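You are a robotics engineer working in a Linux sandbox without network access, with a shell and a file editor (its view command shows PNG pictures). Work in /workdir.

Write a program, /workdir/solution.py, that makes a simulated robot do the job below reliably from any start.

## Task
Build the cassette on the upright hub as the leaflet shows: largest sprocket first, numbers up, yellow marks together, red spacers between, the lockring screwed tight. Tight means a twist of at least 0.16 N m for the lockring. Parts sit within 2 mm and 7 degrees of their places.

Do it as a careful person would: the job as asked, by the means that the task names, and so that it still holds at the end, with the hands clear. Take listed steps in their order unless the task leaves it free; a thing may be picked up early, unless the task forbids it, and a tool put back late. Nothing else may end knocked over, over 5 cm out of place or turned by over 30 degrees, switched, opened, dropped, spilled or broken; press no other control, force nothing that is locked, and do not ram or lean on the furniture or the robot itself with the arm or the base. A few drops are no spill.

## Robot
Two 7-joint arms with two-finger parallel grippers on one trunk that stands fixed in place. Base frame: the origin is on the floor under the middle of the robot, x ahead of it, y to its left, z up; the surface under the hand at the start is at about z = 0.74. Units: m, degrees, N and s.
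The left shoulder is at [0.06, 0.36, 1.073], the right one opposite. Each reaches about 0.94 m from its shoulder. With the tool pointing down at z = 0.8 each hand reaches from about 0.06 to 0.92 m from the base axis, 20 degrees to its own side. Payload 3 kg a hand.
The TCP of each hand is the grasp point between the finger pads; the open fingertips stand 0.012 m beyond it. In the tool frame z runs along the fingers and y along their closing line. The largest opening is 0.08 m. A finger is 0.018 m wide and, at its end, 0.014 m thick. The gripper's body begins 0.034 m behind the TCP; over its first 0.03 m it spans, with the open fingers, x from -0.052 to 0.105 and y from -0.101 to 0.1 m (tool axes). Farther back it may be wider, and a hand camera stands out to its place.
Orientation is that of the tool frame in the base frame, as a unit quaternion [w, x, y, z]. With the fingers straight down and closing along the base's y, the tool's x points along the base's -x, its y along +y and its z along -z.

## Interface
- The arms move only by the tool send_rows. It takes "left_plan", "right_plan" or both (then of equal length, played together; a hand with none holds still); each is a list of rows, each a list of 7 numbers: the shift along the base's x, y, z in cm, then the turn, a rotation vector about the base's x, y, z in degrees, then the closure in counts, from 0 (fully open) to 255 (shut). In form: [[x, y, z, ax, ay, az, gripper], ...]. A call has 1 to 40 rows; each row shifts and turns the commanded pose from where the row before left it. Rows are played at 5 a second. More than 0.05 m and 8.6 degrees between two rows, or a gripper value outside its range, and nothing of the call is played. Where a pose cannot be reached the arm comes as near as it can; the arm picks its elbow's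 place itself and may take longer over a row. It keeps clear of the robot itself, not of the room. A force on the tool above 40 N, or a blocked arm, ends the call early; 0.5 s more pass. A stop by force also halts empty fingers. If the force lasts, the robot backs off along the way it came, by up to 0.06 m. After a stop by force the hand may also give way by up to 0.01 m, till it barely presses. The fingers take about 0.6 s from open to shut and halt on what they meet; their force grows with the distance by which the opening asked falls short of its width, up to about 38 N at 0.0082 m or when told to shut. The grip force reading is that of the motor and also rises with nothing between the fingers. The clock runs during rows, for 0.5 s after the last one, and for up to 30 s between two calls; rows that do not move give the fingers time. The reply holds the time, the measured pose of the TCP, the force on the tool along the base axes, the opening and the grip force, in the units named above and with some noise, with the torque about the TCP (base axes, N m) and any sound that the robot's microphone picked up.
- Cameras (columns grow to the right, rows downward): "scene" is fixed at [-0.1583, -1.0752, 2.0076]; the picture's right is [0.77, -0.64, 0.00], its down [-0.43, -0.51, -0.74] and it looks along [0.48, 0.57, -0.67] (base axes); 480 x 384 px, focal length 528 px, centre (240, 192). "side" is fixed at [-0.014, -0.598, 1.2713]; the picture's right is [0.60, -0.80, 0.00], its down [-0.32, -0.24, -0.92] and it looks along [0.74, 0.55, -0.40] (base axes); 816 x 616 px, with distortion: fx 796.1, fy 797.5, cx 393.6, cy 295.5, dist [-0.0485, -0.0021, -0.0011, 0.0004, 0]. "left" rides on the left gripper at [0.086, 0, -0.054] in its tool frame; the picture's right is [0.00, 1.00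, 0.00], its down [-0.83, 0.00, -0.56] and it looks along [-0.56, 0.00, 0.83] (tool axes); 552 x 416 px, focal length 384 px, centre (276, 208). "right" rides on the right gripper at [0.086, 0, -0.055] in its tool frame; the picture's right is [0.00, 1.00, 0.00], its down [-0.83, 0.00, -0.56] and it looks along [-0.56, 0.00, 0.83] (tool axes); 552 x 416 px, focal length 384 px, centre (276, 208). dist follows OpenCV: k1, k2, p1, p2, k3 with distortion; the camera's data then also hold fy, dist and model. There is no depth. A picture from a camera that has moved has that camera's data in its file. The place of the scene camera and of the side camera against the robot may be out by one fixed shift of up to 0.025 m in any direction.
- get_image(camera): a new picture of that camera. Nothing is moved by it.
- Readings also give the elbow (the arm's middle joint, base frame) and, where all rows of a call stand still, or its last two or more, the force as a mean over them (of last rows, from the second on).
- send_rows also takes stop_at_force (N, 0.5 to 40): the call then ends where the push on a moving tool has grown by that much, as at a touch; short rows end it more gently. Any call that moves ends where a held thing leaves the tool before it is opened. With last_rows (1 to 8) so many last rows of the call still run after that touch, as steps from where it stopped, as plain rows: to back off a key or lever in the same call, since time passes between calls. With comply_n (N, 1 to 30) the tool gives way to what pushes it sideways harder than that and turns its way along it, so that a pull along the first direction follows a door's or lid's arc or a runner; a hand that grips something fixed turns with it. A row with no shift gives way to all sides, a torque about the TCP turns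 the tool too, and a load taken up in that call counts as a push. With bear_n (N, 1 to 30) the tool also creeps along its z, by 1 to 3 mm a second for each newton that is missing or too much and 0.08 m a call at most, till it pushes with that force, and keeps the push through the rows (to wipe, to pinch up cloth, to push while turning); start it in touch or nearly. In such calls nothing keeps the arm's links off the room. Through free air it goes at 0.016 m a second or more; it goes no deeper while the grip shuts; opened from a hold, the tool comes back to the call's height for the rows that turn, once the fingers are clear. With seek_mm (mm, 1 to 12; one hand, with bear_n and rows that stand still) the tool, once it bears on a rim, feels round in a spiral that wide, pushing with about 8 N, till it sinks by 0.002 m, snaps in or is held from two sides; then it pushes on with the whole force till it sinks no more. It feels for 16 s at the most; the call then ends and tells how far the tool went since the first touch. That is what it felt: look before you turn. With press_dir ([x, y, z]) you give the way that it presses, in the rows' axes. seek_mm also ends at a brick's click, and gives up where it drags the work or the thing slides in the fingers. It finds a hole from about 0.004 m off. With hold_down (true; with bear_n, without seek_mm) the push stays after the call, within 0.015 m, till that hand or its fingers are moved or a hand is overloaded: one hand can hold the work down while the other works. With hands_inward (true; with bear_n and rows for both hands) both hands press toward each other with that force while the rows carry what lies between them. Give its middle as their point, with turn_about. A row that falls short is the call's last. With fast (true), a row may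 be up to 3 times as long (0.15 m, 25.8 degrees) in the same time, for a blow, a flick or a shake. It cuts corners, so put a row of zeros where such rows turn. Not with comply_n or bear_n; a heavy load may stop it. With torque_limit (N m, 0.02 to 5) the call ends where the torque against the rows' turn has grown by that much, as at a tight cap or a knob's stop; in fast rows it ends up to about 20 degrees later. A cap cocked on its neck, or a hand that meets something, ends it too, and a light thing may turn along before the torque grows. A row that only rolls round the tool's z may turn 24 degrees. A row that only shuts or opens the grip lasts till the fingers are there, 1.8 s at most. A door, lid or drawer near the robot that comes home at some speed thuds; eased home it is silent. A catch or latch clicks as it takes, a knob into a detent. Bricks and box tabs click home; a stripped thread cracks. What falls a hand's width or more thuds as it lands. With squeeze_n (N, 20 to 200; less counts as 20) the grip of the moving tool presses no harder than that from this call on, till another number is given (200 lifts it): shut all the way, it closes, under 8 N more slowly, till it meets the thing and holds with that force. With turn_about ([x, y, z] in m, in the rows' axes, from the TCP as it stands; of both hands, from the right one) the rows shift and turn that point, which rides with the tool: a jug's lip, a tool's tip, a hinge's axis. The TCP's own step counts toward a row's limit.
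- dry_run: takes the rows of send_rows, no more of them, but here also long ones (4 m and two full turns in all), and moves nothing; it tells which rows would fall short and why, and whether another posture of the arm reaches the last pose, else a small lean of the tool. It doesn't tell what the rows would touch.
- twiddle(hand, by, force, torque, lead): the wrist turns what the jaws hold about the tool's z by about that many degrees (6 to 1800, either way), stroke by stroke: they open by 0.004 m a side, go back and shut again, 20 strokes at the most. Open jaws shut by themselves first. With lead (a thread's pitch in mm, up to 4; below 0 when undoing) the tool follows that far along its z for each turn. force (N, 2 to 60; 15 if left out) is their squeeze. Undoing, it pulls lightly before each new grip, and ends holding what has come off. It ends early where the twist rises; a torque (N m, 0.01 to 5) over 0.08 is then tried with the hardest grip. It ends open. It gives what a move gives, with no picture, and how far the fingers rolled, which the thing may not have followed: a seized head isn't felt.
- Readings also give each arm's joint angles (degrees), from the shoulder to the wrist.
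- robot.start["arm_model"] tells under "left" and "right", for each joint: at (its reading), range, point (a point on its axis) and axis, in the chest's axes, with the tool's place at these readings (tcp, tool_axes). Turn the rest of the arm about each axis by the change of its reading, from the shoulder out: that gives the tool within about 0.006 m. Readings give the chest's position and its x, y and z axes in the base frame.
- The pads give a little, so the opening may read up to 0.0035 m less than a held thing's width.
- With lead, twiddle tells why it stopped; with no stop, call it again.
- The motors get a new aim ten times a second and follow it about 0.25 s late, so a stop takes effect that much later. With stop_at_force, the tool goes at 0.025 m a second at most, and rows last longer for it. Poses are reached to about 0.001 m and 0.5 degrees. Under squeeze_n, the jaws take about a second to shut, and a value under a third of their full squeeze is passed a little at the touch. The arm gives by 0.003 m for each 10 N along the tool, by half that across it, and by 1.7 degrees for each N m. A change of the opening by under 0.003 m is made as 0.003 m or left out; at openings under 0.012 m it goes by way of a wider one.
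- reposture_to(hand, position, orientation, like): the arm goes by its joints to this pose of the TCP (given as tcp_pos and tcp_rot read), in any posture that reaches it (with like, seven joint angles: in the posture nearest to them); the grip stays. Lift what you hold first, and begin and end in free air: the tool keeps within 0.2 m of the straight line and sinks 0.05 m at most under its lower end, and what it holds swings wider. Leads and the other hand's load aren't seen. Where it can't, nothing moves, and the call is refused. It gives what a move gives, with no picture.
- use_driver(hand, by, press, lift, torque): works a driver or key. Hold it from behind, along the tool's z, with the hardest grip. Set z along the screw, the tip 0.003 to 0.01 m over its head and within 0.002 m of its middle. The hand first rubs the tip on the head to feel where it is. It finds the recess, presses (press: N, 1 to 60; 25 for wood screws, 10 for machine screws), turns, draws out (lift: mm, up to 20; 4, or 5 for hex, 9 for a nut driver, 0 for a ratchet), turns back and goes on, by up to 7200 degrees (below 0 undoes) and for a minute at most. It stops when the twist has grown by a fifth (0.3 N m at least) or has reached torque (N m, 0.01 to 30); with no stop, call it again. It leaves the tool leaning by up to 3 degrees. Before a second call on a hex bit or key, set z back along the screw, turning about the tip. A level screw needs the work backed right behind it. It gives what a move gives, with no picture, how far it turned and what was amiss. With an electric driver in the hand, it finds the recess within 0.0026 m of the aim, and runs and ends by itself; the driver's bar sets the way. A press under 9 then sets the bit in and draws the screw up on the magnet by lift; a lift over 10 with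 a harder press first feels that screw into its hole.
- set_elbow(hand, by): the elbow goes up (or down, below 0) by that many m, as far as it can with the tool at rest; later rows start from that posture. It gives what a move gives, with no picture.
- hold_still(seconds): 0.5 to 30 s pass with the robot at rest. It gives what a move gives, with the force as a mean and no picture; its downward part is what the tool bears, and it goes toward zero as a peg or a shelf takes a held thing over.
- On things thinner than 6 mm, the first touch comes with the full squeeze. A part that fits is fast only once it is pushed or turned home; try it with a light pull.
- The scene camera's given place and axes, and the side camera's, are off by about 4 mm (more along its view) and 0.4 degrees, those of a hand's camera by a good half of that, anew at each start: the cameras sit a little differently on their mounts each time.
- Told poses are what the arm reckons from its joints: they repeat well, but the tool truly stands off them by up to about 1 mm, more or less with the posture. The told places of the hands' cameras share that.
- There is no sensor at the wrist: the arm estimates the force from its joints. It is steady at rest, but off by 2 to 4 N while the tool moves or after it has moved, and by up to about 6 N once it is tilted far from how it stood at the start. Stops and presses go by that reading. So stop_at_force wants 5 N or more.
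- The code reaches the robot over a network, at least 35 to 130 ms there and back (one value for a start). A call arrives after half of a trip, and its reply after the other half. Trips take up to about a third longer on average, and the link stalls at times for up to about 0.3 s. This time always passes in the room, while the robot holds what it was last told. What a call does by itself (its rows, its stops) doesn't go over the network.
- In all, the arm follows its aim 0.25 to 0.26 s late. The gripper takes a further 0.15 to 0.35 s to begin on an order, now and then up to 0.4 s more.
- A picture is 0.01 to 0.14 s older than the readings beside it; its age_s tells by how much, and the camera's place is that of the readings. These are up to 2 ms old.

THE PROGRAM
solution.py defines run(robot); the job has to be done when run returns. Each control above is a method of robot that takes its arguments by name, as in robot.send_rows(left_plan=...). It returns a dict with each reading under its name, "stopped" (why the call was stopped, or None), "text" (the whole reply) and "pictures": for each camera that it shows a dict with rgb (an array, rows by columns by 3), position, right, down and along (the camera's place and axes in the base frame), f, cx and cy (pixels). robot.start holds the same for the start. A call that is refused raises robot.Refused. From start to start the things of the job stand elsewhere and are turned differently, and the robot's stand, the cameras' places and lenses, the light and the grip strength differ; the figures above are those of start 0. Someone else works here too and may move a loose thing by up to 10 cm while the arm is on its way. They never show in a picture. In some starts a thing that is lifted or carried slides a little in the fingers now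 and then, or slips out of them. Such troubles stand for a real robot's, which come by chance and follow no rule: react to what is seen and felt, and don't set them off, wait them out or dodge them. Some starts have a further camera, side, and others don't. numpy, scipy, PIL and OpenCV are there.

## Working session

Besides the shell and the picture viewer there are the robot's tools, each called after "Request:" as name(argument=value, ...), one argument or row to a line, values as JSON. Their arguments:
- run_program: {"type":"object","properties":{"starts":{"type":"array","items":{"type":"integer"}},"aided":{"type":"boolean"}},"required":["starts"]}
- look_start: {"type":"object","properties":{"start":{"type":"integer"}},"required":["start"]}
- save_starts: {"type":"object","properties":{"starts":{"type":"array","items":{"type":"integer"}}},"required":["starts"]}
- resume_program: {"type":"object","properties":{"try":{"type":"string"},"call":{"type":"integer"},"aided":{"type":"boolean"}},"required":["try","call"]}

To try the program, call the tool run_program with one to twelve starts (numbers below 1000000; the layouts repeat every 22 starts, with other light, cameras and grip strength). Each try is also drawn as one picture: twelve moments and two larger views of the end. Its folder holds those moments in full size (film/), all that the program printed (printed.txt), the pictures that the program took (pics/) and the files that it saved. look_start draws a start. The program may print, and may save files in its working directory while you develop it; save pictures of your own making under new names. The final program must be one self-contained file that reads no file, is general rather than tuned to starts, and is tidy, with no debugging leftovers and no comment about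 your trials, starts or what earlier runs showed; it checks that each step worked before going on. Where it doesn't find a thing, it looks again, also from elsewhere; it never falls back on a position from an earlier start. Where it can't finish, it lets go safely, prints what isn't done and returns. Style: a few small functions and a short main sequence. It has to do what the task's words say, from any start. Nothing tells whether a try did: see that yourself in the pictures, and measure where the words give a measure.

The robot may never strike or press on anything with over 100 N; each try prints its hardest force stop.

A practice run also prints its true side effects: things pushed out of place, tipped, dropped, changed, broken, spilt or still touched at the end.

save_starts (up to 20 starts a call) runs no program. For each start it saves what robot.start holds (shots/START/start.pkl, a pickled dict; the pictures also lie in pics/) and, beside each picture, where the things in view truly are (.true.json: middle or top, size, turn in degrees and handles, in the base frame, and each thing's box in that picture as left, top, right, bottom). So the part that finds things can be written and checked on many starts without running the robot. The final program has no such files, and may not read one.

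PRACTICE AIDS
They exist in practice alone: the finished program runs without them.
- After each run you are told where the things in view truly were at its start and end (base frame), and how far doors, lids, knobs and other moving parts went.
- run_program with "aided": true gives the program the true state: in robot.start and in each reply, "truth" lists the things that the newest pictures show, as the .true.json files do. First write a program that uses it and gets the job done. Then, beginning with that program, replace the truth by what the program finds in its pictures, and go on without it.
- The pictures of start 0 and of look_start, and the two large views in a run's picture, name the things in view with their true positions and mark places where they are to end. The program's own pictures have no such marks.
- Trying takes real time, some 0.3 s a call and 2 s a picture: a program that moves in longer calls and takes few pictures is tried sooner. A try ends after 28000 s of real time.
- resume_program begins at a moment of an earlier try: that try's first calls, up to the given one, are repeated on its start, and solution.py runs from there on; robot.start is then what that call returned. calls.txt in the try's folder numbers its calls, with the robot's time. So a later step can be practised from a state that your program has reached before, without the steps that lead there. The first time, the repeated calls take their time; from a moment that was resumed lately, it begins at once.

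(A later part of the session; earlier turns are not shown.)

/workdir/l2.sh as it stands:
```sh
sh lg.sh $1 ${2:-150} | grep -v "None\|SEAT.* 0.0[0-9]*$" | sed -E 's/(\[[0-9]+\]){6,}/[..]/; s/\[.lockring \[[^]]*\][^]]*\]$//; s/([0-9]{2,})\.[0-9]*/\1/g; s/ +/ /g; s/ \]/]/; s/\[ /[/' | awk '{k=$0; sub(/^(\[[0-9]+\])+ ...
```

```bash
cd /workdir; ls; wc -l src/*; cat mk.py; cat x5.py; cat x11.py; cat l3.sh; cat lg.sh
```

```text
cal0.py
cal_left0.pkl
cal_right0.pkl
core0.py
dev.py
e1.py
e2.py
e3.py
e4.py
e5.py
e6.py
e7.py
e8.py
e9.py
ed.py
hub0.py
hubs.py
kin.py
l2.sh
l3.sh
lg.sh
lib0.py
mk.py
p1.py
p2.py
p3.py
p4.py
pics
pin0.py
runs
sh.py
shapefit.py
shots
smoke.py
solution.py
src
src_v1
src_v2
src_v3
src_v4
src_v5
src_v6
start0
t1.py
t10.py
t11.py
t12.py
t13.py
t14.py
t15.py
t16.py
t17.py
t18.py
t19.py
t2.py
t20.py
t3.py
t4.py
t5.py
t6.py
t7.py
t8.py
t9.py
v
vis0.py
x1.py
x10.py
x11.py
x12.py
x2.py
x3.py
x4.py
x5.py
x6.py
x7.py
x8.py
x9.py
   98 src/a_geometry.py
  233 src/b_vision.py
  235 src/c_hand.py
  257 src/d_find.py
  306 src/e_pick.py
  175 src/f_fit.py
   79 src/g_main.py
   30 src/z_dev.py
 1413 total
import sys,glob,base64,re
s=''.join(open(f).read() for f in sorted(glob.glob('src/[a-y]_*.py')))+open('src/z_dev.py').read()+open(sys.argv[1]).read()
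st=None
if len(sys.argv)>2:
    d=glob.glob(f'runs/{sys.argv[2]}*')[0];st=base64.b64encode(open(f'{d}/state_{sys.argv[3]}.pkl','rb').read())
    t=re.search(rf'STATE {sys.argv[3]} clock (\S+)',open(d+'/log.txt').read())[1];print(d,'clock',t)
    L=open(d+'/calls.txt').read().splitlines();print(*[l[:100] for l in L if t in l[:40]][:3],sep='\n')
open('solution.py','w').write(s+f'\nSTATE={st!r}\n');compile(s,'s','exec')

job=run
def run(robot):
    try: job(robot);log('END')
    finally: save()

import random
DROP={'rows':None}
send0=Hand.send
def send(self,rows,**o):
    n=DROP['rows']
    if n is None or not self.way_back or 'stop_at_force' in o or 'bear_n' in o or (len(self.way_back)>1 and not DROP['armed']):
        if n is not None and self.way_back and o.get('squeeze_n')==200: DROP['armed']=True
        return send0(self,rows,**o)
    if n>=len(rows):
        DROP['rows']-=len(rows);return send0(self,rows,**o)
    DROP['rows']=None;c=255*(1-min(self.width+.014,.08)/.08)
    rows=rows[:n]+[r[:6]+[c] for r in (rows[n:]+[[0]*7]*3)[:3]]
    send0(self,rows,**o);self.aim=self.pose;log('DROP',self.side,self.pose);self.opening=0
    send0(self,self.rows([self.aim]*7,1,8));self.reading=dict(self.reading,stopped='dropped');return False
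Hand.send=send
def run(robot):
    random.seed(int(robot.start['left_tcp_pos'][0]*1e4)+SEED)
    b=Bench(robot)
    try:
        persist(b,Bench.prepare)
        for k,part in enumerate(ORDER+[LOCKRING]):
            DROP.update(rows=random.randint(*RANGE[part.is_wide]) if k in WHICH else None,armed=False)
            try:
                if part is LOCKRING:
                    floor=persist(b,press_stack);persist(b,tighten,floor)
                else: persist(b,fit,part)
            except Setback as e:
                log('GAVE UP',part.name,e);b.clear_away();b.to_fit[:1]=[]
        log('END')
    finally: save()
def persist(bench, step, *arguments):
    for _ in range(3):
        try:
            return step(bench, *arguments)
        except Setback as setback:
            log('SETBACK', setback); [hand.look() for hand in bench.hands]
            bench.clear_away()
            bench.search()
    return step(bench, *arguments)
SEED=3;WHICH=(7,10,11,12,14,15,16,17);RANGE={True:(2,16),False:(4,28)}
# only what follows drops
sh l2.sh $1 130 | awk '/DROP|left the tool/{f=1} /=====/{h=$0} f{print} /SEAT/{ if (f && $NF>0.5 && ($5+0)<2) f=0 }' | grep -v "^grip\|^SETBACK dropped" | sed -E 's/\[\.\.\]survey missing (\[[^]]*\]).*/miss \1/' | cut -c1-110
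# compact log view
sed -n '/=====/,$p' runs/$1/log.txt | grep -v "sight rel\|MISS\|  miss \|  width\|groove\|FORCE" | sed -E 's/([1-9][0-9]*\.[0-9])[0-9]+/\1/g; s/ +/ /g; s/sprocket /S/g; s/\] yaw/]/; s/ tilt / t/' | cut -c1-${2:-170}
```

```bash
cd /workdir; cat src/a_geometry.py src/b_vision.py
```

```text
"""Builds the cassette on the upright hub and screws the lockring tight.

Sprockets that are wider than the jaws are tipped on their posts and pinched by their faces;
the other parts are taken across their diameter. Every part is measured before it is gripped,
again over the hub, and once more on the stack. Lengths are in m, angles in degrees.
"""
from collections import Counter
from contextlib import suppress
from itertools import product

import cv2
import numpy as np
from scipy.ndimage import map_coordinates, maximum_filter1d
from scipy.optimize import least_squares
from scipy.spatial.transform import Rotation

TEETH = (28, 26, 24, 22, 20, 18, 16, 14, 12)
UP = np.array([0.0, 0.0, 1.0])
FINGERTIP = 0.012       # how far the fingers reach beyond the TCP
WIDE_OPEN = 0.08
SPLINE_RADIUS = 0.0173
AXLE_RISE = 0.0026      # the axle's end stands this far over the splines
FIRST_SEAT = 0.0374     # and this far over the shoulder that bears the stack
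PINCH_PITCH = 62        # how steeply the fingers point down when they take a sprocket by its faces


class Setback(Exception):
    """A step did not work out."""


# ---------------------------------------------------------------- geometry

def sin(angle):
    return np.sin(np.radians(angle))


def cos(angle):
    return np.cos(np.radians(angle))


def wrap(angle):
    return (angle + 180) % 360 - 180


def heading(angle):
    """Level unit vector(s) at this azimuth."""
    return np.stack([cos(angle), sin(angle), np.zeros_like(angle, float)], -1)


def circle(radius):
    return radius * heading(np.arange(0, 360, 10))


def apart(one, other):
    """The distance of two points as seen from above."""
    return np.linalg.norm((one - other)[..., :2], axis=-1)


def azimuth(vector):
    return np.degrees(np.arctan2(vector[1], vector[0]))


def turn(axis, angle):
    return Rotation.from_rotvec(np.asarray(axis, float) * angle, degrees=True)


def frame(y, z):
    return Rotation.from_matrix(np.column_stack([np.cross(y, z), y, z]))


class Pose:
    """A place and an orientation. A part's origin is the middle of its top face, x its mark."""

    def __init__(self, at, rot=Rotation.identity()):
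        self.at, self.rot = np.array(at, float), rot
        self.x, self.y, self.z = rot.as_matrix().T
        self.tilt = np.degrees(np.arccos(np.clip(self.z[2], -1, 1)))

    def __matmul__(self, other):
        return Pose(self.place(other.at), self.rot * other.rot)

    def __add__(self, shift):
        return Pose(self.at + shift, self.rot)

    def __sub__(self, shift):
        return Pose(self.at - shift, self.rot)

    def inv(self):
        return Pose(-self.rot.inv().apply(self.at), self.rot.inv())

    def place(self, points):
        return self.at + np.asarray(points) @ self.rot.as_matrix().T

    def turned(self, axis, angle, about=None):
        about, rot = self.at if about is None else about, turn(axis, angle)
        return Pose(about + rot.apply(self.at - about), rot * self.rot)


# ---------------------------------------------------------------- pictures

class View:
    """A hand camera's picture, with the camera's place corrected by its measured mount."""

    def __init__(self, picture, mount, hub=None):
        self.hub = hub
        axes = np.column_stack([picture['right'], picture['down'], picture['along']])
        self.told = Pose(picture['position'], Rotation.from_matrix(axes))
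        self.focal, self.middle = picture['f'], np.array([picture['cx'], picture['cy']]) - 0.5
        red, green, blue = cv2.split(cv2.GaussianBlur(np.float32(picture['rgb']), (0, 0), 0.6))
        light = (red + green + blue) / 3
        self.shades = {'light': light, 'dark': -light, 'red': np.maximum(red - 1.3 * green, 0), 'blue': blue - red,
                       'yellow': np.maximum(np.minimum(red, green) - 1.4 * blue, 0),
                       'steel': light - 2 * np.maximum(green - (red + blue) / 2 - 0.08 * light, 0),
                       'not green': 200 * np.minimum(red + blue - 2 * green, 0) / (light + 10)}
        self.size = np.array(red.shape[::-1])
        self.set_mount(mount)

    def set_mount(self, mount):
        camera = self.told @ Pose(mount[:3], Rotation.from_rotvec(mount[3:6]))
        self.at, self.axes = camera.at, camera.rot.as_matrix()

    def project(self, points):
        seen = (points - self.at) @ self.axes
        return self.middle + self.focal * seen[..., :2] / np.maximum(seen[..., 2:], 1e-3)

    def slope(self, points, normals):
        """Pixels by which the points' images move along the normals, per metre of shift."""
        seen = (points - self.at) @ self.axes
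        depthward = -np.sum(normals * seen[:, :2], 1) / seen[:, 2]
        return (self.focal / seen[:, 2:] * np.c_[normals, depthward]) @ self.axes.T

    def sample(self, shade, points):
        pixels = self.project(points)
        return map_coordinates(self.shades[shade], [pixels[..., 1], pixels[..., 0]], order=1, mode='nearest')

    def shows(self, points):
        pixels = self.project(points)
        return np.all((pixels > 4) & (pixels < self.size - 5), -1)

    def behind_hub(self, points):
        if self.hub is None:
            return np.zeros(len(points), bool)
        start, ray = points - self.hub.at + UP * AXLE_RISE, self.at - points
        nearest = -np.sum(start[:, :2] * ray[:, :2], 1) / np.sum(ray[:, :2] ** 2, 1)
        passing = start + ray * np.minimum(np.maximum(nearest, 0), -start[:, 2] / ray[:, 2])[:, None]
        return (start[:, 2] < 0) & (np.hypot(passing[:, 0], passing[:, 1]) < SPLINE_RADIUS)


def mm_grid(half):
    """Points one millimetre apart on a square in the plane z = 0."""
    steps = np.arange(-round(half * 1000), round(half * 1000) + 1) / 1000
    x, y = np.meshgrid(steps, steps)
    return np.stack([x, y, 0 * x], -1)


def band(radii, inner, outer):
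    inside = (radii >= inner) & (radii <= outer)
    return inside / inside.sum()


def arc(radius, first, last, count, outward):
    """Edge points on a circle, with the directions that point out of the material."""
    radial = heading(np.linspace(first, last, count))
    return np.c_[radius * radial, outward * radial]


class Ring:
    """A flat round part, known by one shade that sets it off from what lies round it."""

    def __init__(self, name, shade, bore, radius, thickness):
        self.name, self.shade, self.bore, self.radius, self.thickness = name, shade, bore, radius, thickness
        self.outline, self.is_wide = self.draw_outline(), 2 * radius > WIDE_OPEN
        grid = mm_grid(radius + 0.006)
        self.kernel = self.draw_kernel(np.hypot(grid[..., 0], grid[..., 1]), azimuth(grid.transpose(2, 0, 1)))

    def draw_outline(self):
        circles = [(self.radius, 1), (self.bore, -1)] if self.bore else [(self.radius, 1)]
        return np.vstack([arc(radius, 0, 354, 60, outward) for radius, outward in circles])

    def draw_kernel(self, radii, angles):
        around = band(radii, self.radius + 0.002, self.radius + 0.005)
        if self.bore:
            around = (around + band(radii, self.bore - 0.006, self.bore - 0.002)) / 2
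        return band(radii, self.bore, self.radius) - around

    def response(self, flat):
        return cv2.filter2D(flat, -1, np.float32(self.kernel), borderType=cv2.BORDER_REPLICATE)

    def orient(self, view, pose, response):
        return pose


class Sprocket(Ring):
    """A toothed plate, known by the number of its teeth and turned by its yellow mark."""

    def __init__(self, teeth):
        self.teeth, self.pitch_radius = teeth, 0.00635 / sin(180 / teeth)
        super().__init__(f'sprocket {teeth}', 'steel', 0.0175, self.pitch_radius + 0.0024, 0.0016)

    def draw_outline(self):
        seat, flank = np.array([10, 30, 50]), np.array([0.0005, 0.0017, 0.0029, 0.0041])
        roller = np.array([self.pitch_radius, 0, 0])
        tip = self.pitch_radius + 0.0033
        half = np.vstack([np.c_[roller + 0.004 * heading(180 - seat), heading(-seat)],
                          np.c_[roller + 0.004 * heading(114) + np.outer(flank, heading(24)), np.tile(heading(-66), (4, 1))],
                          np.r_[tip * heading(180 / self.teeth - 0.017 / tip), heading(180 / self.teeth)]])
        gap = np.vstack([half, half * [1, -1, 1, 1, -1, 1]]).reshape(-1, 3)
        edges = [turn(UP, 90 + 360 * k / self.teeth).apply(gap).reshape(-1, 6) for k in range(self.teeth)]
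        rim = self.pitch_radius - (0.0097 if self.teeth > 20 else 0.0087)
        for window in range(60, 360, 60) if self.teeth >= 20 else ():
            edges += [arc(0.0245, window - 16, window + 16, 8, 1), arc(rim, window - 17, window + 17, 10, -1)]
            for side in (-1, 1):
                spoke = np.outer(np.linspace(0.0265, rim - 0.002, 4), heading(window + side * 20.85))
                edges.append(np.c_[spoke, np.tile(heading(window - side * 69.15), (4, 1))])
        return np.vstack(edges)

    def draw_kernel(self, radii, angles):
        teeth = band(radii, self.pitch_radius - 0.003, self.pitch_radius + 0.002)
        return -teeth * np.exp(1j * self.teeth * np.radians(angles - 90))

    def response(self, flat):
        real, imaginary = (cv2.filter2D(flat, -1, np.float32(part), borderType=cv2.BORDER_REPLICATE)
                           for part in (self.kernel.real, self.kernel.imag))
        return real + 1j * imaginary

    def yellowness(self, view, pose, turns):
        radii = np.linspace(0.0175, min(0.023, self.pitch_radius - 0.0055), 4)
        patches = heading(np.add.outer(turns, np.linspace(-9, 9, 7)))[:, :, None] * radii[:, None]
        return view.sample('yellow', pose.place(patches)).mean((1, 2))

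    def orient(self, view, pose, response):
        turns = (np.degrees(np.angle(response)) + 360 * np.arange(self.teeth)) / self.teeth
        yellow = self.yellowness(view, pose, turns)
        yellow[np.abs(wrap(turns)).argmin()] += 15      # a hidden mark is taken to be where it was expected
        return pose.turned(pose.z, turns[yellow.argmax()])


SPROCKETS = [Sprocket(teeth) for teeth in TEETH]
SPACER = Ring('spacer', 'red', 0.0176, 0.0205, 0.00256)
LOCKRING = Ring('lockring', 'not green', 0, 0.0202, 0.004)
LOCKRING_ON_STEEL = Ring('lockring', 'dark', 0, 0.0202, 0.004)
AXLE = Ring('axle', 'light', 0, 0.0085, 0)
ORDER = [part for sprocket in SPROCKETS for part in (sprocket, SPACER)][:-1]


def matches(view, part, plane, reach, count=1, contrast=None):
    """The likeliest poses of the part within reach of the plane's origin, with their scores.

    With a limit to the contrast, a dull part counts for as much as a shiny one.
    """
    grid = mm_grid(reach + part.radius + 0.006)
    points = plane.place(grid)
    flat = view.sample(part.shade, points)
    response = part.response(np.minimum(flat, np.percentile(view.shades[part.shade], 25) + contrast) if contrast else flat)
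    score = np.abs(response) if np.iscomplexobj(response) else response.copy()
    score *= view.shows(points) & (np.linalg.norm(grid, axis=-1) <= reach)
    found = []
    for _ in range(count):
        best = np.unravel_index(score.argmax(), score.shape)
        found.append((score[best], part.orient(view, Pose(points[best], plane.rot), response[best])))
        score[np.linalg.norm(grid - grid[best], axis=-1) < part.radius] = 0
    return found


def find_edges(view, part, pose, reach):
    """Looks along the outline's normals for edges: points, image normals, offsets in pixels."""
    points, outward = pose.place(part.outline[:, :3]), pose.rot.apply(part.outline[:, 3:])
    to_camera = view.at - points
    wall_shows = np.sum(to_camera * outward, 1) > 0.05 * np.linalg.norm(to_camera, axis=1)
    points = points - np.outer(wall_shows, pose.z) * part.thickness
    usable = view.shows(points) & ~view.behind_hub(points) & ~(wall_shows & isinstance(part, Sprocket))
    points, outward = points[usable], outward[usable]
    pixels = view.project(points)
    along = view.project(points + 1e-4 * np.cross(pose.z, outward)) - pixels
    normals = along[:, ::-1] * [-1, 1] / (np.linalg.norm(along, axis=1, keepdims=True) + 1e-12)
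    normals *= np.sign(np.sum(normals * (view.project(points + 1e-4 * outward) - pixels), 1))[:, None]
    steps = np.arange(-reach - 1, reach + 1.01, 0.25)
    lines = pixels[:, None] + normals[:, None] * steps[:, None]
    profile = map_coordinates(view.shades[part.shade], [lines[..., 1], lines[..., 0]], order=1, mode='nearest')
    drop = profile[:, :-4] - profile[:, 4:]
    if isinstance(part, Sprocket):
        drop *= np.sign(profile[:, :1] - profile[:, -1:])
    peak, row = drop[:, 2:-2].argmax(1) + 2, np.arange(len(drop))
    before, at, after = drop[row, peak - 2], drop[row, peak], drop[row, peak + 2]
    offsets = steps[peak + 2] + 0.5 * np.clip(0.5 * (before - after) / (before - 2 * at + after - 1e-9), -1, 1)
    return points, normals, np.where(at > 5, offsets, 50)


def refine(view, part, pose, play, lean):
    """Fits the outline to the picture: the pose, and the share of the outline that agrees.

    play and lean tell how well the height and the tilt are known beforehand. The seventh unknown
    is the amount by which blur swells the part's image.
    """
    spread = np.r_[0.01, 0.01, play, np.radians([lean, lean, 5]), 0.3]
    moved, misfit = np.zeros(7), np.zeros(0)
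    for reach in (6, 5, 4, 3, 2, 2, 1.5, 1.5):
        points, normals, offsets = find_edges(view, part, pose, reach)
        offsets, slope = offsets - moved[6], view.slope(points, normals)
        jacobian, step = np.c_[slope, np.cross(points - pose.at, slope), np.ones(len(points))], np.zeros(7)
        for _ in range(4):
            weights = 1 / ((0.2 * reach) ** 2 + (offsets - jacobian @ step) ** 2)
            step = np.linalg.solve(jacobian.T @ (jacobian * weights[:, None]) + np.diag(spread ** -2),
                                   jacobian.T @ (weights * offsets) - moved / spread ** 2)
        moved, misfit = moved + step, offsets - jacobian @ step
        pose = Pose(pose.at + step[:3], Rotation.from_rotvec(step[3:6]) * pose.rot)
    return pose, np.sum(np.abs(misfit) < 0.6) / max(len(misfit), 0.3 * len(part.outline))


def best_fit(fits):
    return max(fits, key=lambda fit: fit[1])


def measure(view, part, planes, reach=0.012, play=0.003, lean=4):
    """The best fit of the part near any of the planes: its pose and its quality."""
    found = sorted((matches(view, part, plane, reach)[0] for plane in planes), key=lambda match: -match[0])
    return best_fit(refine(view, part, pose, play, lean) for _, pose in found[:3])


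def slants(at):
    """Planes through a point: the level one, and leaning ones all round."""
    return [Pose(at)] + [Pose(at).turned(heading(side), tilt) for tilt in (12, 20, 27, 34, 45, 55, 65)
                         for side in np.arange(0, 360, 7 / sin(tilt))]


def follow(view, part, expected, reach):
    """Like measure, for a part that is most likely just where the first plane puts it."""
    near, far = refine(view, part, expected[0], 0.003, 4), measure(view, part, expected, reach)
    return near if near[1] > far[1] + 0.05 else far
```

```bash
cd /workdir; cat src/c_hand.py src/d_find.py
```

```text
# ---------------------------------------------------------------- hands

CAMERA_AT, CAMERA_LOOKS = np.array([0.086, 0, -0.054]), np.array([-0.5614, 0, 0.8275])
TRAVEL_HEIGHT, CARRY_HEIGHT = 0.97, 0.82
HUB_HULL = np.vstack([circle(radius) - UP * depth for radius, depth in ((0.027, 0), (0.059, 0.037), (0.03, 0.1), (0.03, 0.14))])


def downward(side, lean):
    """Fingers down, the camera toward the azimuth `side`, the fingers leaning that way by `lean`."""
    return frame(heading(side - 90), sin(lean) * heading(side) - cos(lean) * UP)


def at_least(pose, height):
    return pose + UP * max(0, height - pose.at[2])


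def in_body(tool, points, margin):
    """Which of the points the gripper's body meets as it comes along its z to this pose."""
    x, y, z = tool.inv().place(points).T
    return (z < margin - 0.034) & (x > -0.052 - margin) & (x < 0.105 + margin) & (np.abs(y) < 0.101 + margin)


def in_fingers(tool, points, opening):
    x, y, z = tool.inv().place(points).T
    return (z < FINGERTIP) & (np.abs(x) < 0.011) & (np.abs(np.abs(y) - opening / 2 - 0.005) < 0.012)


class Hand:
    """One arm with its gripper and camera.

    `hub` is the axle's end as this arm has measured it, `aim` the pose that the next rows count
    from, and `way_back` leads to where the thing in the fingers was picked up.
    """

    def __init__(self, robot, side):
        self.robot, self.side, self.outward = robot, side, 1 if side == 'left' else -1
        self.reading, self.opening, self.mount, self.hub = robot.start, WIDE_OPEN, np.zeros(6), None
        self.aim, self.way_back = self.pose, []
        self.shoulder = np.array([0.06, 0.36 * self.outward, 1.073])
        self.home, self.home_joints = Pose([0.58, 0.36 * self.outward, 1.05], downward(45 * self.outward, 0)), None

    @property
    def pose(self):
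        turned = Rotation.from_quat(np.roll(self.reading[f'{self.side}_tcp_rot'], -1))
        return Pose(self.reading[f'{self.side}_tcp_pos'], turned)

    @property
    def width(self):
        return self.reading[f'{self.side}_gripper_width']

    def stances(self, *sides_and_leans):
        """Downward orientations, the camera's side counted outward from straight ahead."""
        return [downward(side * self.outward, lean) for side, lean in sides_and_leans]

    def edgewise(self, direction, pitch):
        """Fingers toward the azimuth `direction` and down by `pitch`, one over the other, camera outward."""
        ahead = heading(direction)
        return frame(self.outward * (sin(pitch) * ahead + cos(pitch) * UP), cos(pitch) * ahead - sin(pitch) * UP)

    def rows(self, poses, step, swing):
        closure, rows, last = 255 * (1 - self.opening / WIDE_OPEN), [], self.aim
        for pose in poses:
            shift, twist = pose.at - last.at, (pose.rot * last.rot.inv()).as_rotvec(degrees=True)
            count = int(max(np.linalg.norm(shift) / step, np.linalg.norm(twist) / swing)) + 1
            rows += [np.r_[shift * 100 / count, twist / count, closure].tolist()] * count
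            last = pose
        return rows

    def send(self, rows, **options):
        """Plays the rows; tells whether they ran to their end."""
        for first in range(0, len(rows), 40):
            self.reading = self.robot.send_rows(**{f'{self.side}_plan': rows[first:first + 40]}, **options)
            log_call(self, options)
            if self.reading['stopped'] or 'short' in self.reading['text']:
                return False
        return True

    def move(self, *poses, step=0.04, **options):
        """Goes through the poses in straight lines; tells whether it came to the last."""
        whole = self.send(self.rows([*poses, poses[-1]], step, 8), **options)
        log_miss(self, poses[-1], whole)
        self.aim = poses[-1] if whole and 'stop_at_force' in options else self.pose
        return whole and np.linalg.norm(self.pose.at - poses[-1].at) < 0.005

    def go(self, *poses, **options):
        if not self.move(*poses, **options):
            raise Setback(self.reading['stopped'] or f'the {self.side} hand fell short')

    def touch(self, lowest):
        """Sinks gently toward the pose, till something bears the tool."""
        self.move(lowest, step=0.002, stop_at_force=8)

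    def seek(self, reach):
        """Presses what is held down and feels round for the fit, then pushes it home."""
        self.send(self.rows([self.aim] * 5, 1, 8), bear_n=8, seek_mm=reach, press_dir=[0, 0, -1])
        self.aim = self.pose

    def grip(self, opening, **options):
        self.opening = float(np.clip(opening, 0, WIDE_OPEN))
        self.send(self.rows([self.aim] * 7, 1, 8), **options)

    def twiddle(self, **options):
        """Turns what lies between the jaws; gives the reason if it stopped early."""
        self.reading = self.robot.twiddle(hand=self.side, **options)
        self.aim, self.opening = self.pose, self.width
        return self.reading['stopped'] or ''

    def reaches(self, first, *others):
        """Whether the arm can go through these poses with a little length to spare."""
        poses = [first] + [pose + 0.012 * heading(azimuth(pose.at - self.shoulder)) for pose in others]
        return 'short' not in self.robot.dry_run(**{f'{self.side}_plan': self.rows(poses, 4, 360)})['text']

    def lean_out(self, pose, about):
        """The pose, leant about a point by as little as brings it within reach, or None."""
        tools = (pose.turned(heading(azimuth(about - self.shoulder) - 90), lean, about) for lean in range(0, 25, 8))
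        return next((tool for tool in tools if self.can_roll(tool) and self.reaches(*self.route(tool))), None)

    def clears_hub(self, tool):
        """Whether the gripper's body, at this pose, is clear of the hub with a whole cassette on it."""
        return self.hub is None or not in_body(tool, self.hub.at + HUB_HULL, 0.009).any()

    def can_see(self, tool, target):
        """Whether, at this pose, the fingers are clear of the cassette and the camera sees past it to the target."""
        if self.hub is None:
            return True
        ray = np.linspace(target, tool.place(CAMERA_AT), 40)
        hidden = (apart(ray, self.hub.at) < 0.075) & (np.abs(ray[:, 2] - self.hub.at[2] + FIRST_SEAT) < 0.01)
        return not hidden.any() and (apart(tool.at, self.hub.at) > 0.11 or tool.at[2] > self.hub.at[2] + 0.018)

    def roll(self, pose):
        """The camera's side, counted outward from the arm's direction, within the wrist's range."""
        return (self.outward * (azimuth(pose.x) - azimuth(pose.at - self.shoulder)) + 45) % 360 - 45

    def can_roll(self, pose):
        return -18 < self.roll(pose) < 288

    def route(self, goal, start=None):
        """The way to the goal over the top of everything on the table, rolling the way that the wrist can."""
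        first, last = at_least(start or self.aim, TRAVEL_HEIGHT), at_least(goal, TRAVEL_HEIGHT)
        swing = self.outward * (self.roll(last) - self.roll(first))
        halfway = Pose((first.at + last.at) / 2, first.rot * turn(UP, -swing / 2))
        return (first, halfway, last, goal) if abs(swing) > 130 else (first, last, goal)

    def approach(self, goal):
        """Like route, but straight if the hand is close by already."""
        step = self.aim.inv() @ goal
        return (goal,) if step.rot.magnitude() < 1 and apart(self.aim.at, goal.at) < 0.12 else self.route(goal)

    def carry(self, goal, girth):
        """Takes what is held, within `girth` of the TCP, to the goal, no higher than the posts and the hub demand."""
        start, hull, poses = self.aim, self.hub.at + HUB_HULL, []
        swing = self.outward * (self.roll(goal) - self.roll(start))
        rest = (goal.rot * (turn(UP, swing) * start.rot).inv()).as_rotvec()
        for share in np.linspace(0, 1, int(max(apart(goal.at, start.at) / 0.035, abs(swing) / 20)) + 2):
            at = start.at + share * (goal.at - start.at)
            lowest = np.max(hull[apart(hull, at) < girth + 0.025, 2], initial=0) + 0.024
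            pose = Pose([*at[:2], max(lowest, CARRY_HEIGHT)], Rotation.from_rotvec(share * rest) * turn(UP, share * swing) * start.rot)
            while not self.clears_hub(pose):
                pose += UP * 0.01
            poses.append(pose)
        heights = maximum_filter1d([pose.at[2] for pose in poses], 3)
        self.go(*map(at_least, poses, heights), goal)

    def look(self):
        return View(self.robot.get_image(camera=self.side)['pictures'][self.side], self.mount, self.hub)

    def look_at(self, target, distance, orientations):
        """A picture with the target in its middle, from the first orientation that is free and in reach."""
        for rot in orientations:
            goal = Pose(target - rot.apply(distance * CAMERA_LOOKS + CAMERA_AT), rot)
            free = self.clears_hub(goal) and self.can_see(goal, target)
            if free and self.reaches(*self.route(goal)) and self.move(*self.route(goal)):
                return self.look()
        return None

    def beside_hub(self, rot):
        """A pose with room for the arm to change its posture."""
        return Pose([self.hub.at[0] - 0.01, self.hub.at[1] + 0.17 * self.outward, 0.99], rot)

    def reposture(self, goal, joints):
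        """Goes to the pose by the joints; tells whether it came there."""
        with suppress(self.robot.Refused):
            self.reading = self.robot.reposture_to(hand=self.side, position=goal.at.tolist(), like=joints,
                                                   orientation=np.roll(goal.rot.as_quat(), 1).tolist())
        self.aim = self.pose
        return np.linalg.norm(self.pose.at - goal.at) < 0.01

    def withdraw(self, goal):
        """Follows the route to the goal, drawing in toward the shoulder where the arm is too stretched to rise."""
        for _ in range(4):
            if self.move(*self.route(goal)):
                return
            self.move(self.aim + 0.012 * (UP + heading(azimuth(self.shoulder - self.aim.at))))

    def park(self):
        """Goes home and takes up the posture that the arm first had there."""
        if self.aim.z[2] > -0.3:
            self.withdraw(self.beside_hub(self.edgewise(0, 0)))
            self.reposture(self.beside_hub(self.edgewise(0, PINCH_PITCH)), self.home_joints)
        if self.aim.z[2] < -0.3:
            self.withdraw(self.home)
        joints = self.reading[f'{self.side}_joint angles']
        self.home_joints = self.home_joints or joints
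        if np.abs(np.subtract(joints, self.home_joints)).max() > 20:
            self.reposture(self.home, self.home_joints)

    def shut(self):
        """Closes the jaws gently, then with their full force."""
        self.grip(0, squeeze_n=20)
        self.grip(0, squeeze_n=200)

    def lift(self, shift):
        """Lifts what has just been gripped, and sees that it comes along."""
        self.way_back, width = [self.aim], self.width
        self.go(self.aim + shift / 3, self.aim + shift, step=0.005)
        if self.width < width - 0.005:
            raise Setback('the part did not come with the hand')

    def release(self, opening, retreat):
        """Opens the fingers and draws them back."""
        self.grip(opening)
        self.way_back = []
        self.move(self.aim - self.aim.z * retreat, step=0.005)

    def clear_away(self):
        """Takes whatever is still in the fingers back to where it came from, and goes home."""
        self.park()
        if self.way_back and self.width > 0.0005:
            self.move(*self.route(self.way_back[0] + UP * 0.03))
            self.move(*self.way_back, step=0.003, stop_at_force=10)
            self.release(self.width + 0.012, 0.04)
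            self.park()
        self.way_back = []


# ---------------------------------------------------------------- finding things

TABLE, MAT, POST = 0.74, 0.75, 0.774        # heights that the searches begin from
HUB_HEIGHT = 0.162
SURVEY_REACH = 0.27
COLLAR = 0.005                              # length of the lockring's thread


def spot(view, part, at):
    """All the places near `at` where the picture shows such a part lying level, with their quality."""
    for floor in (TABLE + COLLAR,) if part is LOCKRING else (POST, MAT):
        plane = Pose([at[0], at[1], floor + part.thickness])
        for _, guess in matches(view, part, plane, SURVEY_REACH, 6 if part is SPACER else 2):
            pose, quality = refine(view, part, guess, 0.001 if part is LOCKRING else 0.005, 4)
            if quality > (0.8 if part in SPROCKETS else 0.65) and pose.tilt < 8:
                yield quality, part, pose


def is_raised(pose):
    """Whether a part lies level with room for the fingertips under it, as on a post."""
    return pose.tilt < 7 and pose.at[2] > (MAT + POST) / 2


def is_plausible(pose):
    return pose.tilt < 75 and TABLE - 0.008 < pose.at[2] < POST + 0.03 and 0.53 < pose.at[0] < 0.98


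def spot_fallen(views, part, known):
    """Places apart from the known ones where the part may lie leaning, dull or half hidden, likeliest first."""
    hints = [(score, view, guess) for view, at in views
             for score, guess in matches(view, part, Pose([*at[:2], (MAT + POST) / 2]), SURVEY_REACH, 10 if part is SPACER else 5, 65)
             if is_plausible(guess) and is_new(part, guess, known)]
    fits = [measure(view, part, slants(guess.at), reach=0.03, play=0.01, lean=8)
            for _, view, guess in sorted(hints, key=lambda hint: -hint[0])[:12]]
    return [pose for _, pose in distinct((quality, part, pose) for pose, quality in fits if quality > 0.45 and is_plausible(pose))]


def is_new(part, pose, found):
    return all(apart(pose.at, other.at) > 0.025 for kind, other in found if kind.shade == part.shade)


def distinct(sightings):
    """The best of the sightings at each place, best first."""
    found = []
    for quality, part, pose in sorted(sightings, key=lambda sighting: -sighting[0]):
        if is_new(part, pose, found):
            found.append((part, pose))
    return found


def inspect(hand, part, pose):
    """Measures a part from close by: its pose, and whether it lies the right way up."""
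    from_mark = [hand.edgewise(tipping_direction(pose), pitch) for pitch in (90, 80, 70, 60) if part.is_wide]
    unmarked, twins = None, ()
    from_above = hand.stances((0, 34), (0, 22))
    for distance, stances in ((0.17, from_mark + from_above), (0.28, from_above + hand.stances((30, 0), (60, 0))),
                              (0.28, hand.stances((180, 0), (140, 0), (100, 0))), (0.28, hand.stances((260, 0), (220, 0), (90, -10)))):
        view = hand.look_at(pose.at, distance, stances)
        if not view:
            continue
        if twins:
            log('twins', *[f'{sp(p)} {q:.2f}' for p, q in (refine(view, part, twin, 0.003, 0.01) for twin in twins)])
            return best_fit(refine(view, part, twin, 0.003, 0.01) for twin in twins)[0], True
        flat, aslant = (measure(view, part, planes, reach=0.035, play=0.006) for planes in ([Pose(pose.at)], slants(pose.at)))
        seen, quality = flat if flat[1] > aslant[1] - 0.05 else aslant
        log('inspect', part.name, seen, quality, part.yellowness(view, seen, [0]) if part in SPROCKETS else '')
        if quality > 0.6 and is_plausible(seen):
            if part not in SPROCKETS and seen.tilt > 7:     # a leaning ring looks the same in two poses
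                twins = seen, seen.turned((seen.at - view.at) / np.linalg.norm(seen.at - view.at), 180)
            elif part not in SPROCKETS or part.yellowness(view, seen, [0])[0] > 15:
                return seen, True
            unmarked = seen if quality > 0.75 else unmarked
    if not unmarked:
        raise Setback(f'{part.name} is not where it was')
    return unmarked, False


def tipping_direction(pose):
    """From the mark across the sprocket, as far as an arm can push that way and a finger gets under the rim."""
    direction, lean = np.clip(azimuth(-pose.x), -50, 50), azimuth(pose.z)
    return direction if pose.tilt < 15 else lean + np.clip(wrap(direction - lean), -100, 100)


def along_row(pose, loose):
    """A spacer's pose, with x along the row in which it lies."""
    gaps = [other.at - pose.at for part, other in loose if part is SPACER and other is not pose]
    return pose.turned(pose.z, azimuth(min(gaps, key=np.linalg.norm)) - azimuth(pose.x)) if gaps else pose


def calibrate(hand, sprocket, pose):
    """Finds how the camera sits on the hand from pictures of one sprocket taken all round."""
    sightings = []
    for side, lean, distance in ((0, -10, 0.16), (0, 28, 0.14), (45, 10, 0.13), (90, -10, 0.14), (90, 25, 0.16),
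                                 (135, 10, 0.2), (175, 25, 0.14), (175, -10, 0.16), (90, 8, 0.22)):
        view = hand.look_at(pose.at, distance, hand.stances((side, lean)))
        seen, quality = measure(view, sprocket, [pose]) if view else (None, 0)
        if quality > 0.7:
            points, normals, offsets = find_edges(view, sprocket, seen, 1.5)
            good = np.abs(offsets) < 1
            sightings.append((view, seen.inv().place(points[good]), normals[good],
                              np.sum(view.project(points[good]) * normals[good], 1) + offsets[good]))

    def misfit(unknowns):
        plate = Pose(pose.at + unknowns[6:9], turn(UP, azimuth(pose.x) + np.degrees(unknowns[9])))
        for view, *_ in sightings:
            view.set_mount(unknowns[:6])
        return np.concatenate([np.sum(view.project(plate.place(points)) * normals, 1) + unknowns[10] - edges
                               for view, points, normals, edges in sightings])

    if len(sightings) < 7:
        return False
    fit = least_squares(misfit, np.zeros(11), loss='soft_l1', f_scale=0.3, x_scale=[1e-3] * 3 + [1e-2] * 3 + [1e-3] * 3 + [1e-2, 1])
    log('calibrate', hand.side, len(sightings), fit.x[:3] * 1000, np.degrees(fit.x[3:6]), np.percentile(np.abs(fit.fun), [50, 95]), (pose.at + fit.x[6:9]) * 1000)
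    if np.percentile(np.abs(fit.fun), 95) > 2:
        return False
    hand.mount = fit.x[:6]
    return True


def blue_plate(view, at):
    """The middle of the hub's blue stand, if the picture shows all of it."""
    points = Pose([at[0], at[1], TABLE + 0.006]).place(mm_grid(0.25))
    blue = view.sample('blue', points) * view.shows(points)
    mask = cv2.morphologyEx(np.uint8(blue > 0.65 * np.percentile(blue, 99.7)), cv2.MORPH_OPEN, np.ones((5, 5)))
    if not mask.any():
        return None
    (column, row), sides, _ = cv2.minAreaRect(cv2.findNonZero(mask))
    return points[round(row), round(column)] if np.allclose(sorted(sides), (80, 110), atol=15) else None


def crossing(views, points):
    """Where the lines of sight from the cameras to the points meet."""
    rays = [(point - view.at) / np.linalg.norm(point - view.at) for view, point in zip(views, points)]
    across = [np.eye(3) - np.outer(ray, ray) for ray in rays]
    return np.linalg.solve(sum(across), sum(matrix @ view.at for matrix, view in zip(across, views)))


def groove_azimuth(view, top):
    """The direction of the hub's yellow groove, from the yellow on its rim."""
    angles = np.arange(0, 360, 0.25)
    rim = top - UP * AXLE_RISE + heading(angles)[:, None] * np.linspace(0.015, 0.0158, 3)[:, None]
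    yellow = view.sample('yellow', rim).mean(1)
    log('groove', azimuth(heading(angles[yellow > yellow.max() / 2]).mean(0)), (yellow > yellow.max() / 2).sum() / 4, yellow.max())
    return azimuth(heading(angles[yellow > yellow.max() / 2]).mean(0))


def locate_hub(hand):
    """Measures the axle's end, with x toward the yellow groove, slantwise from several sides."""
    views, ends, guess = [], [], hand.hub.at
    for stances in ([(0, 5), (0, 12)], [(0, 58)], [(70, 0), (50, 10), (30, 10)], [(130, -8), (160, -8)], [(-20, 8), (-10, 15)]):
        view = hand.look_at(guess, 0.16, hand.stances(*stances))
        end, quality = measure(view, AXLE, [Pose(guess)], reach=0.025, play=0.001, lean=0.01) if view else (None, 0)
        log('axle', end and end.at * 1000, quality)
        if quality > 0.7:
            views.append(view)
            ends.append(end.at)
            guess = end.at
    if len(views) < 3:
        raise Setback('the end of the hub was not made out')
    grooves = [groove_azimuth(view, end) for view, end in zip(views, ends)]
    hand.hub = Pose(crossing(views, ends), turn(UP, grooves[0] + np.median(wrap(np.array(grooves) - grooves[0]))))
    log('hub', hand.hub)


class Bench:
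    """The two hands, where the loose parts were last seen, and what is on the hub."""

    def __init__(self, robot):
        self.hands = [Hand(robot, 'left'), Hand(robot, 'right')]
        self.loose, self.posts, self.stack, self.to_fit = [], [], [], list(ORDER)
        self.tried = []

    def other(self, hand):
        return self.hands[hand is self.hands[0]]

    @property
    def nearest(self):
        """The hand that has the shorter way to the hub."""
        return min(self.hands, key=lambda hand: np.linalg.norm(hand.hub.at - hand.shoulder))

    def clear_away(self):
        for hand in sorted(self.hands, key=lambda hand: bool(hand.way_back)):
            hand.clear_away()

    def hand_at(self, pose):
        return self.hands[int(pose.at[1] < 0)]

    def turn_to(self, hand):
        """The hand, once the other one is out of its way."""
        if apart(self.other(hand).aim.at, self.other(hand).home.at) > 0.02:
            self.other(hand).park()
        return hand

    def note_post(self, part, pose, play):
        """Remembers the post on which a part lies level, unless it is known as that of another."""
        others = [(kind, at) for kind, at in self.posts if kind is not part or apart(at, pose.at) > 0.03]
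        if pose.tilt < 5 and abs(pose.at[2] - part.thickness - POST) < play and all(apart(at, pose.at) > 0.03 for _, at in others):
            self.posts = [(part, pose.at)] + others

    def post_of(self, sprocket):
        return min(self.posts, key=lambda post: post[0] is not sprocket)[1]

    def on_post(self, pose, play=0.018):
        return any(apart(pose.at, post) < (play if pose.tilt < 8 else 0.03) for _, post in self.posts)

    def survey(self):
        """Looks over the whole table, each hand over its own half, for the parts that are still to be fitted."""
        views = []
        for hand in self.hands:
            for x, y in (0.8, 0.3), (0.66, 0.36), (0.66, 0.18), (0.72, 0.0):
                at = np.array([x, y * hand.outward, POST])
                views.append((hand.look_at(at, 0.34, hand.stances((0, 12), (0, 22), (0, 32))), at))
            hand.park()
        views = [(view, at) for view, at in views if view]
        found = distinct(each for view, at in views for part in {*self.to_fit, LOCKRING} for each in spot(view, part, at))
        self.loose = []
        for part, pose in found:
            if self.missing()[part]:
                self.loose.append((part, along_row(pose, found) if part is SPACER else pose))
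        return views

    def missing(self):
        return Counter(self.to_fit + [LOCKRING]) - Counter(part for part, _ in self.loose)

    def search(self):
        """A survey, and a close look at whatever may be one of the parts that it misses."""
        views = self.survey()
        log('survey missing', [part.name for part in self.missing()], [f'{p.name} {sp(q)}' for p, q in self.loose if not self.on_post(q)])
        for part in self.missing():
            for pose in spot_fallen(views, part, self.loose):
                if self.missing()[part]:
                    log(' suspect', part.name, pose)
                    with suppress(Setback):
                        seen, _ = inspect(self.hand_at(pose), part, pose)
                        self.loose += [(part, seen)] * is_new(part, seen, self.loose)
                    self.hand_at(pose).park()

    def prepare(self):
        """Finds the parts, the cameras' mounts and the hub."""
        for hand in self.hands:
            hand.park()
        stands = [stand for view, at in self.survey() if (stand := blue_plate(view, at)) is not None]
        if not stands:
            raise Setback('the hub was not found')
        for hand in self.hands:
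            hand.hub = Pose(np.r_[stands[0][:2], TABLE + HUB_HEIGHT])
            handy = hand.hub.at + [-0.08, 0.28 * hand.outward, 0]
            targets = sorted((item for item in self.loose if item[0] in SPROCKETS[:7]), key=lambda item: np.linalg.norm(item[1].at - handy))
            if not any(calibrate(hand, *target) for target in targets[:3]):
                raise Setback(f'the {hand.side} camera could not be measured')
            locate_hub(hand)
            hand.park()
        self.search()
        for part, pose in self.loose:
            self.note_post(part, pose, 0.012)
```

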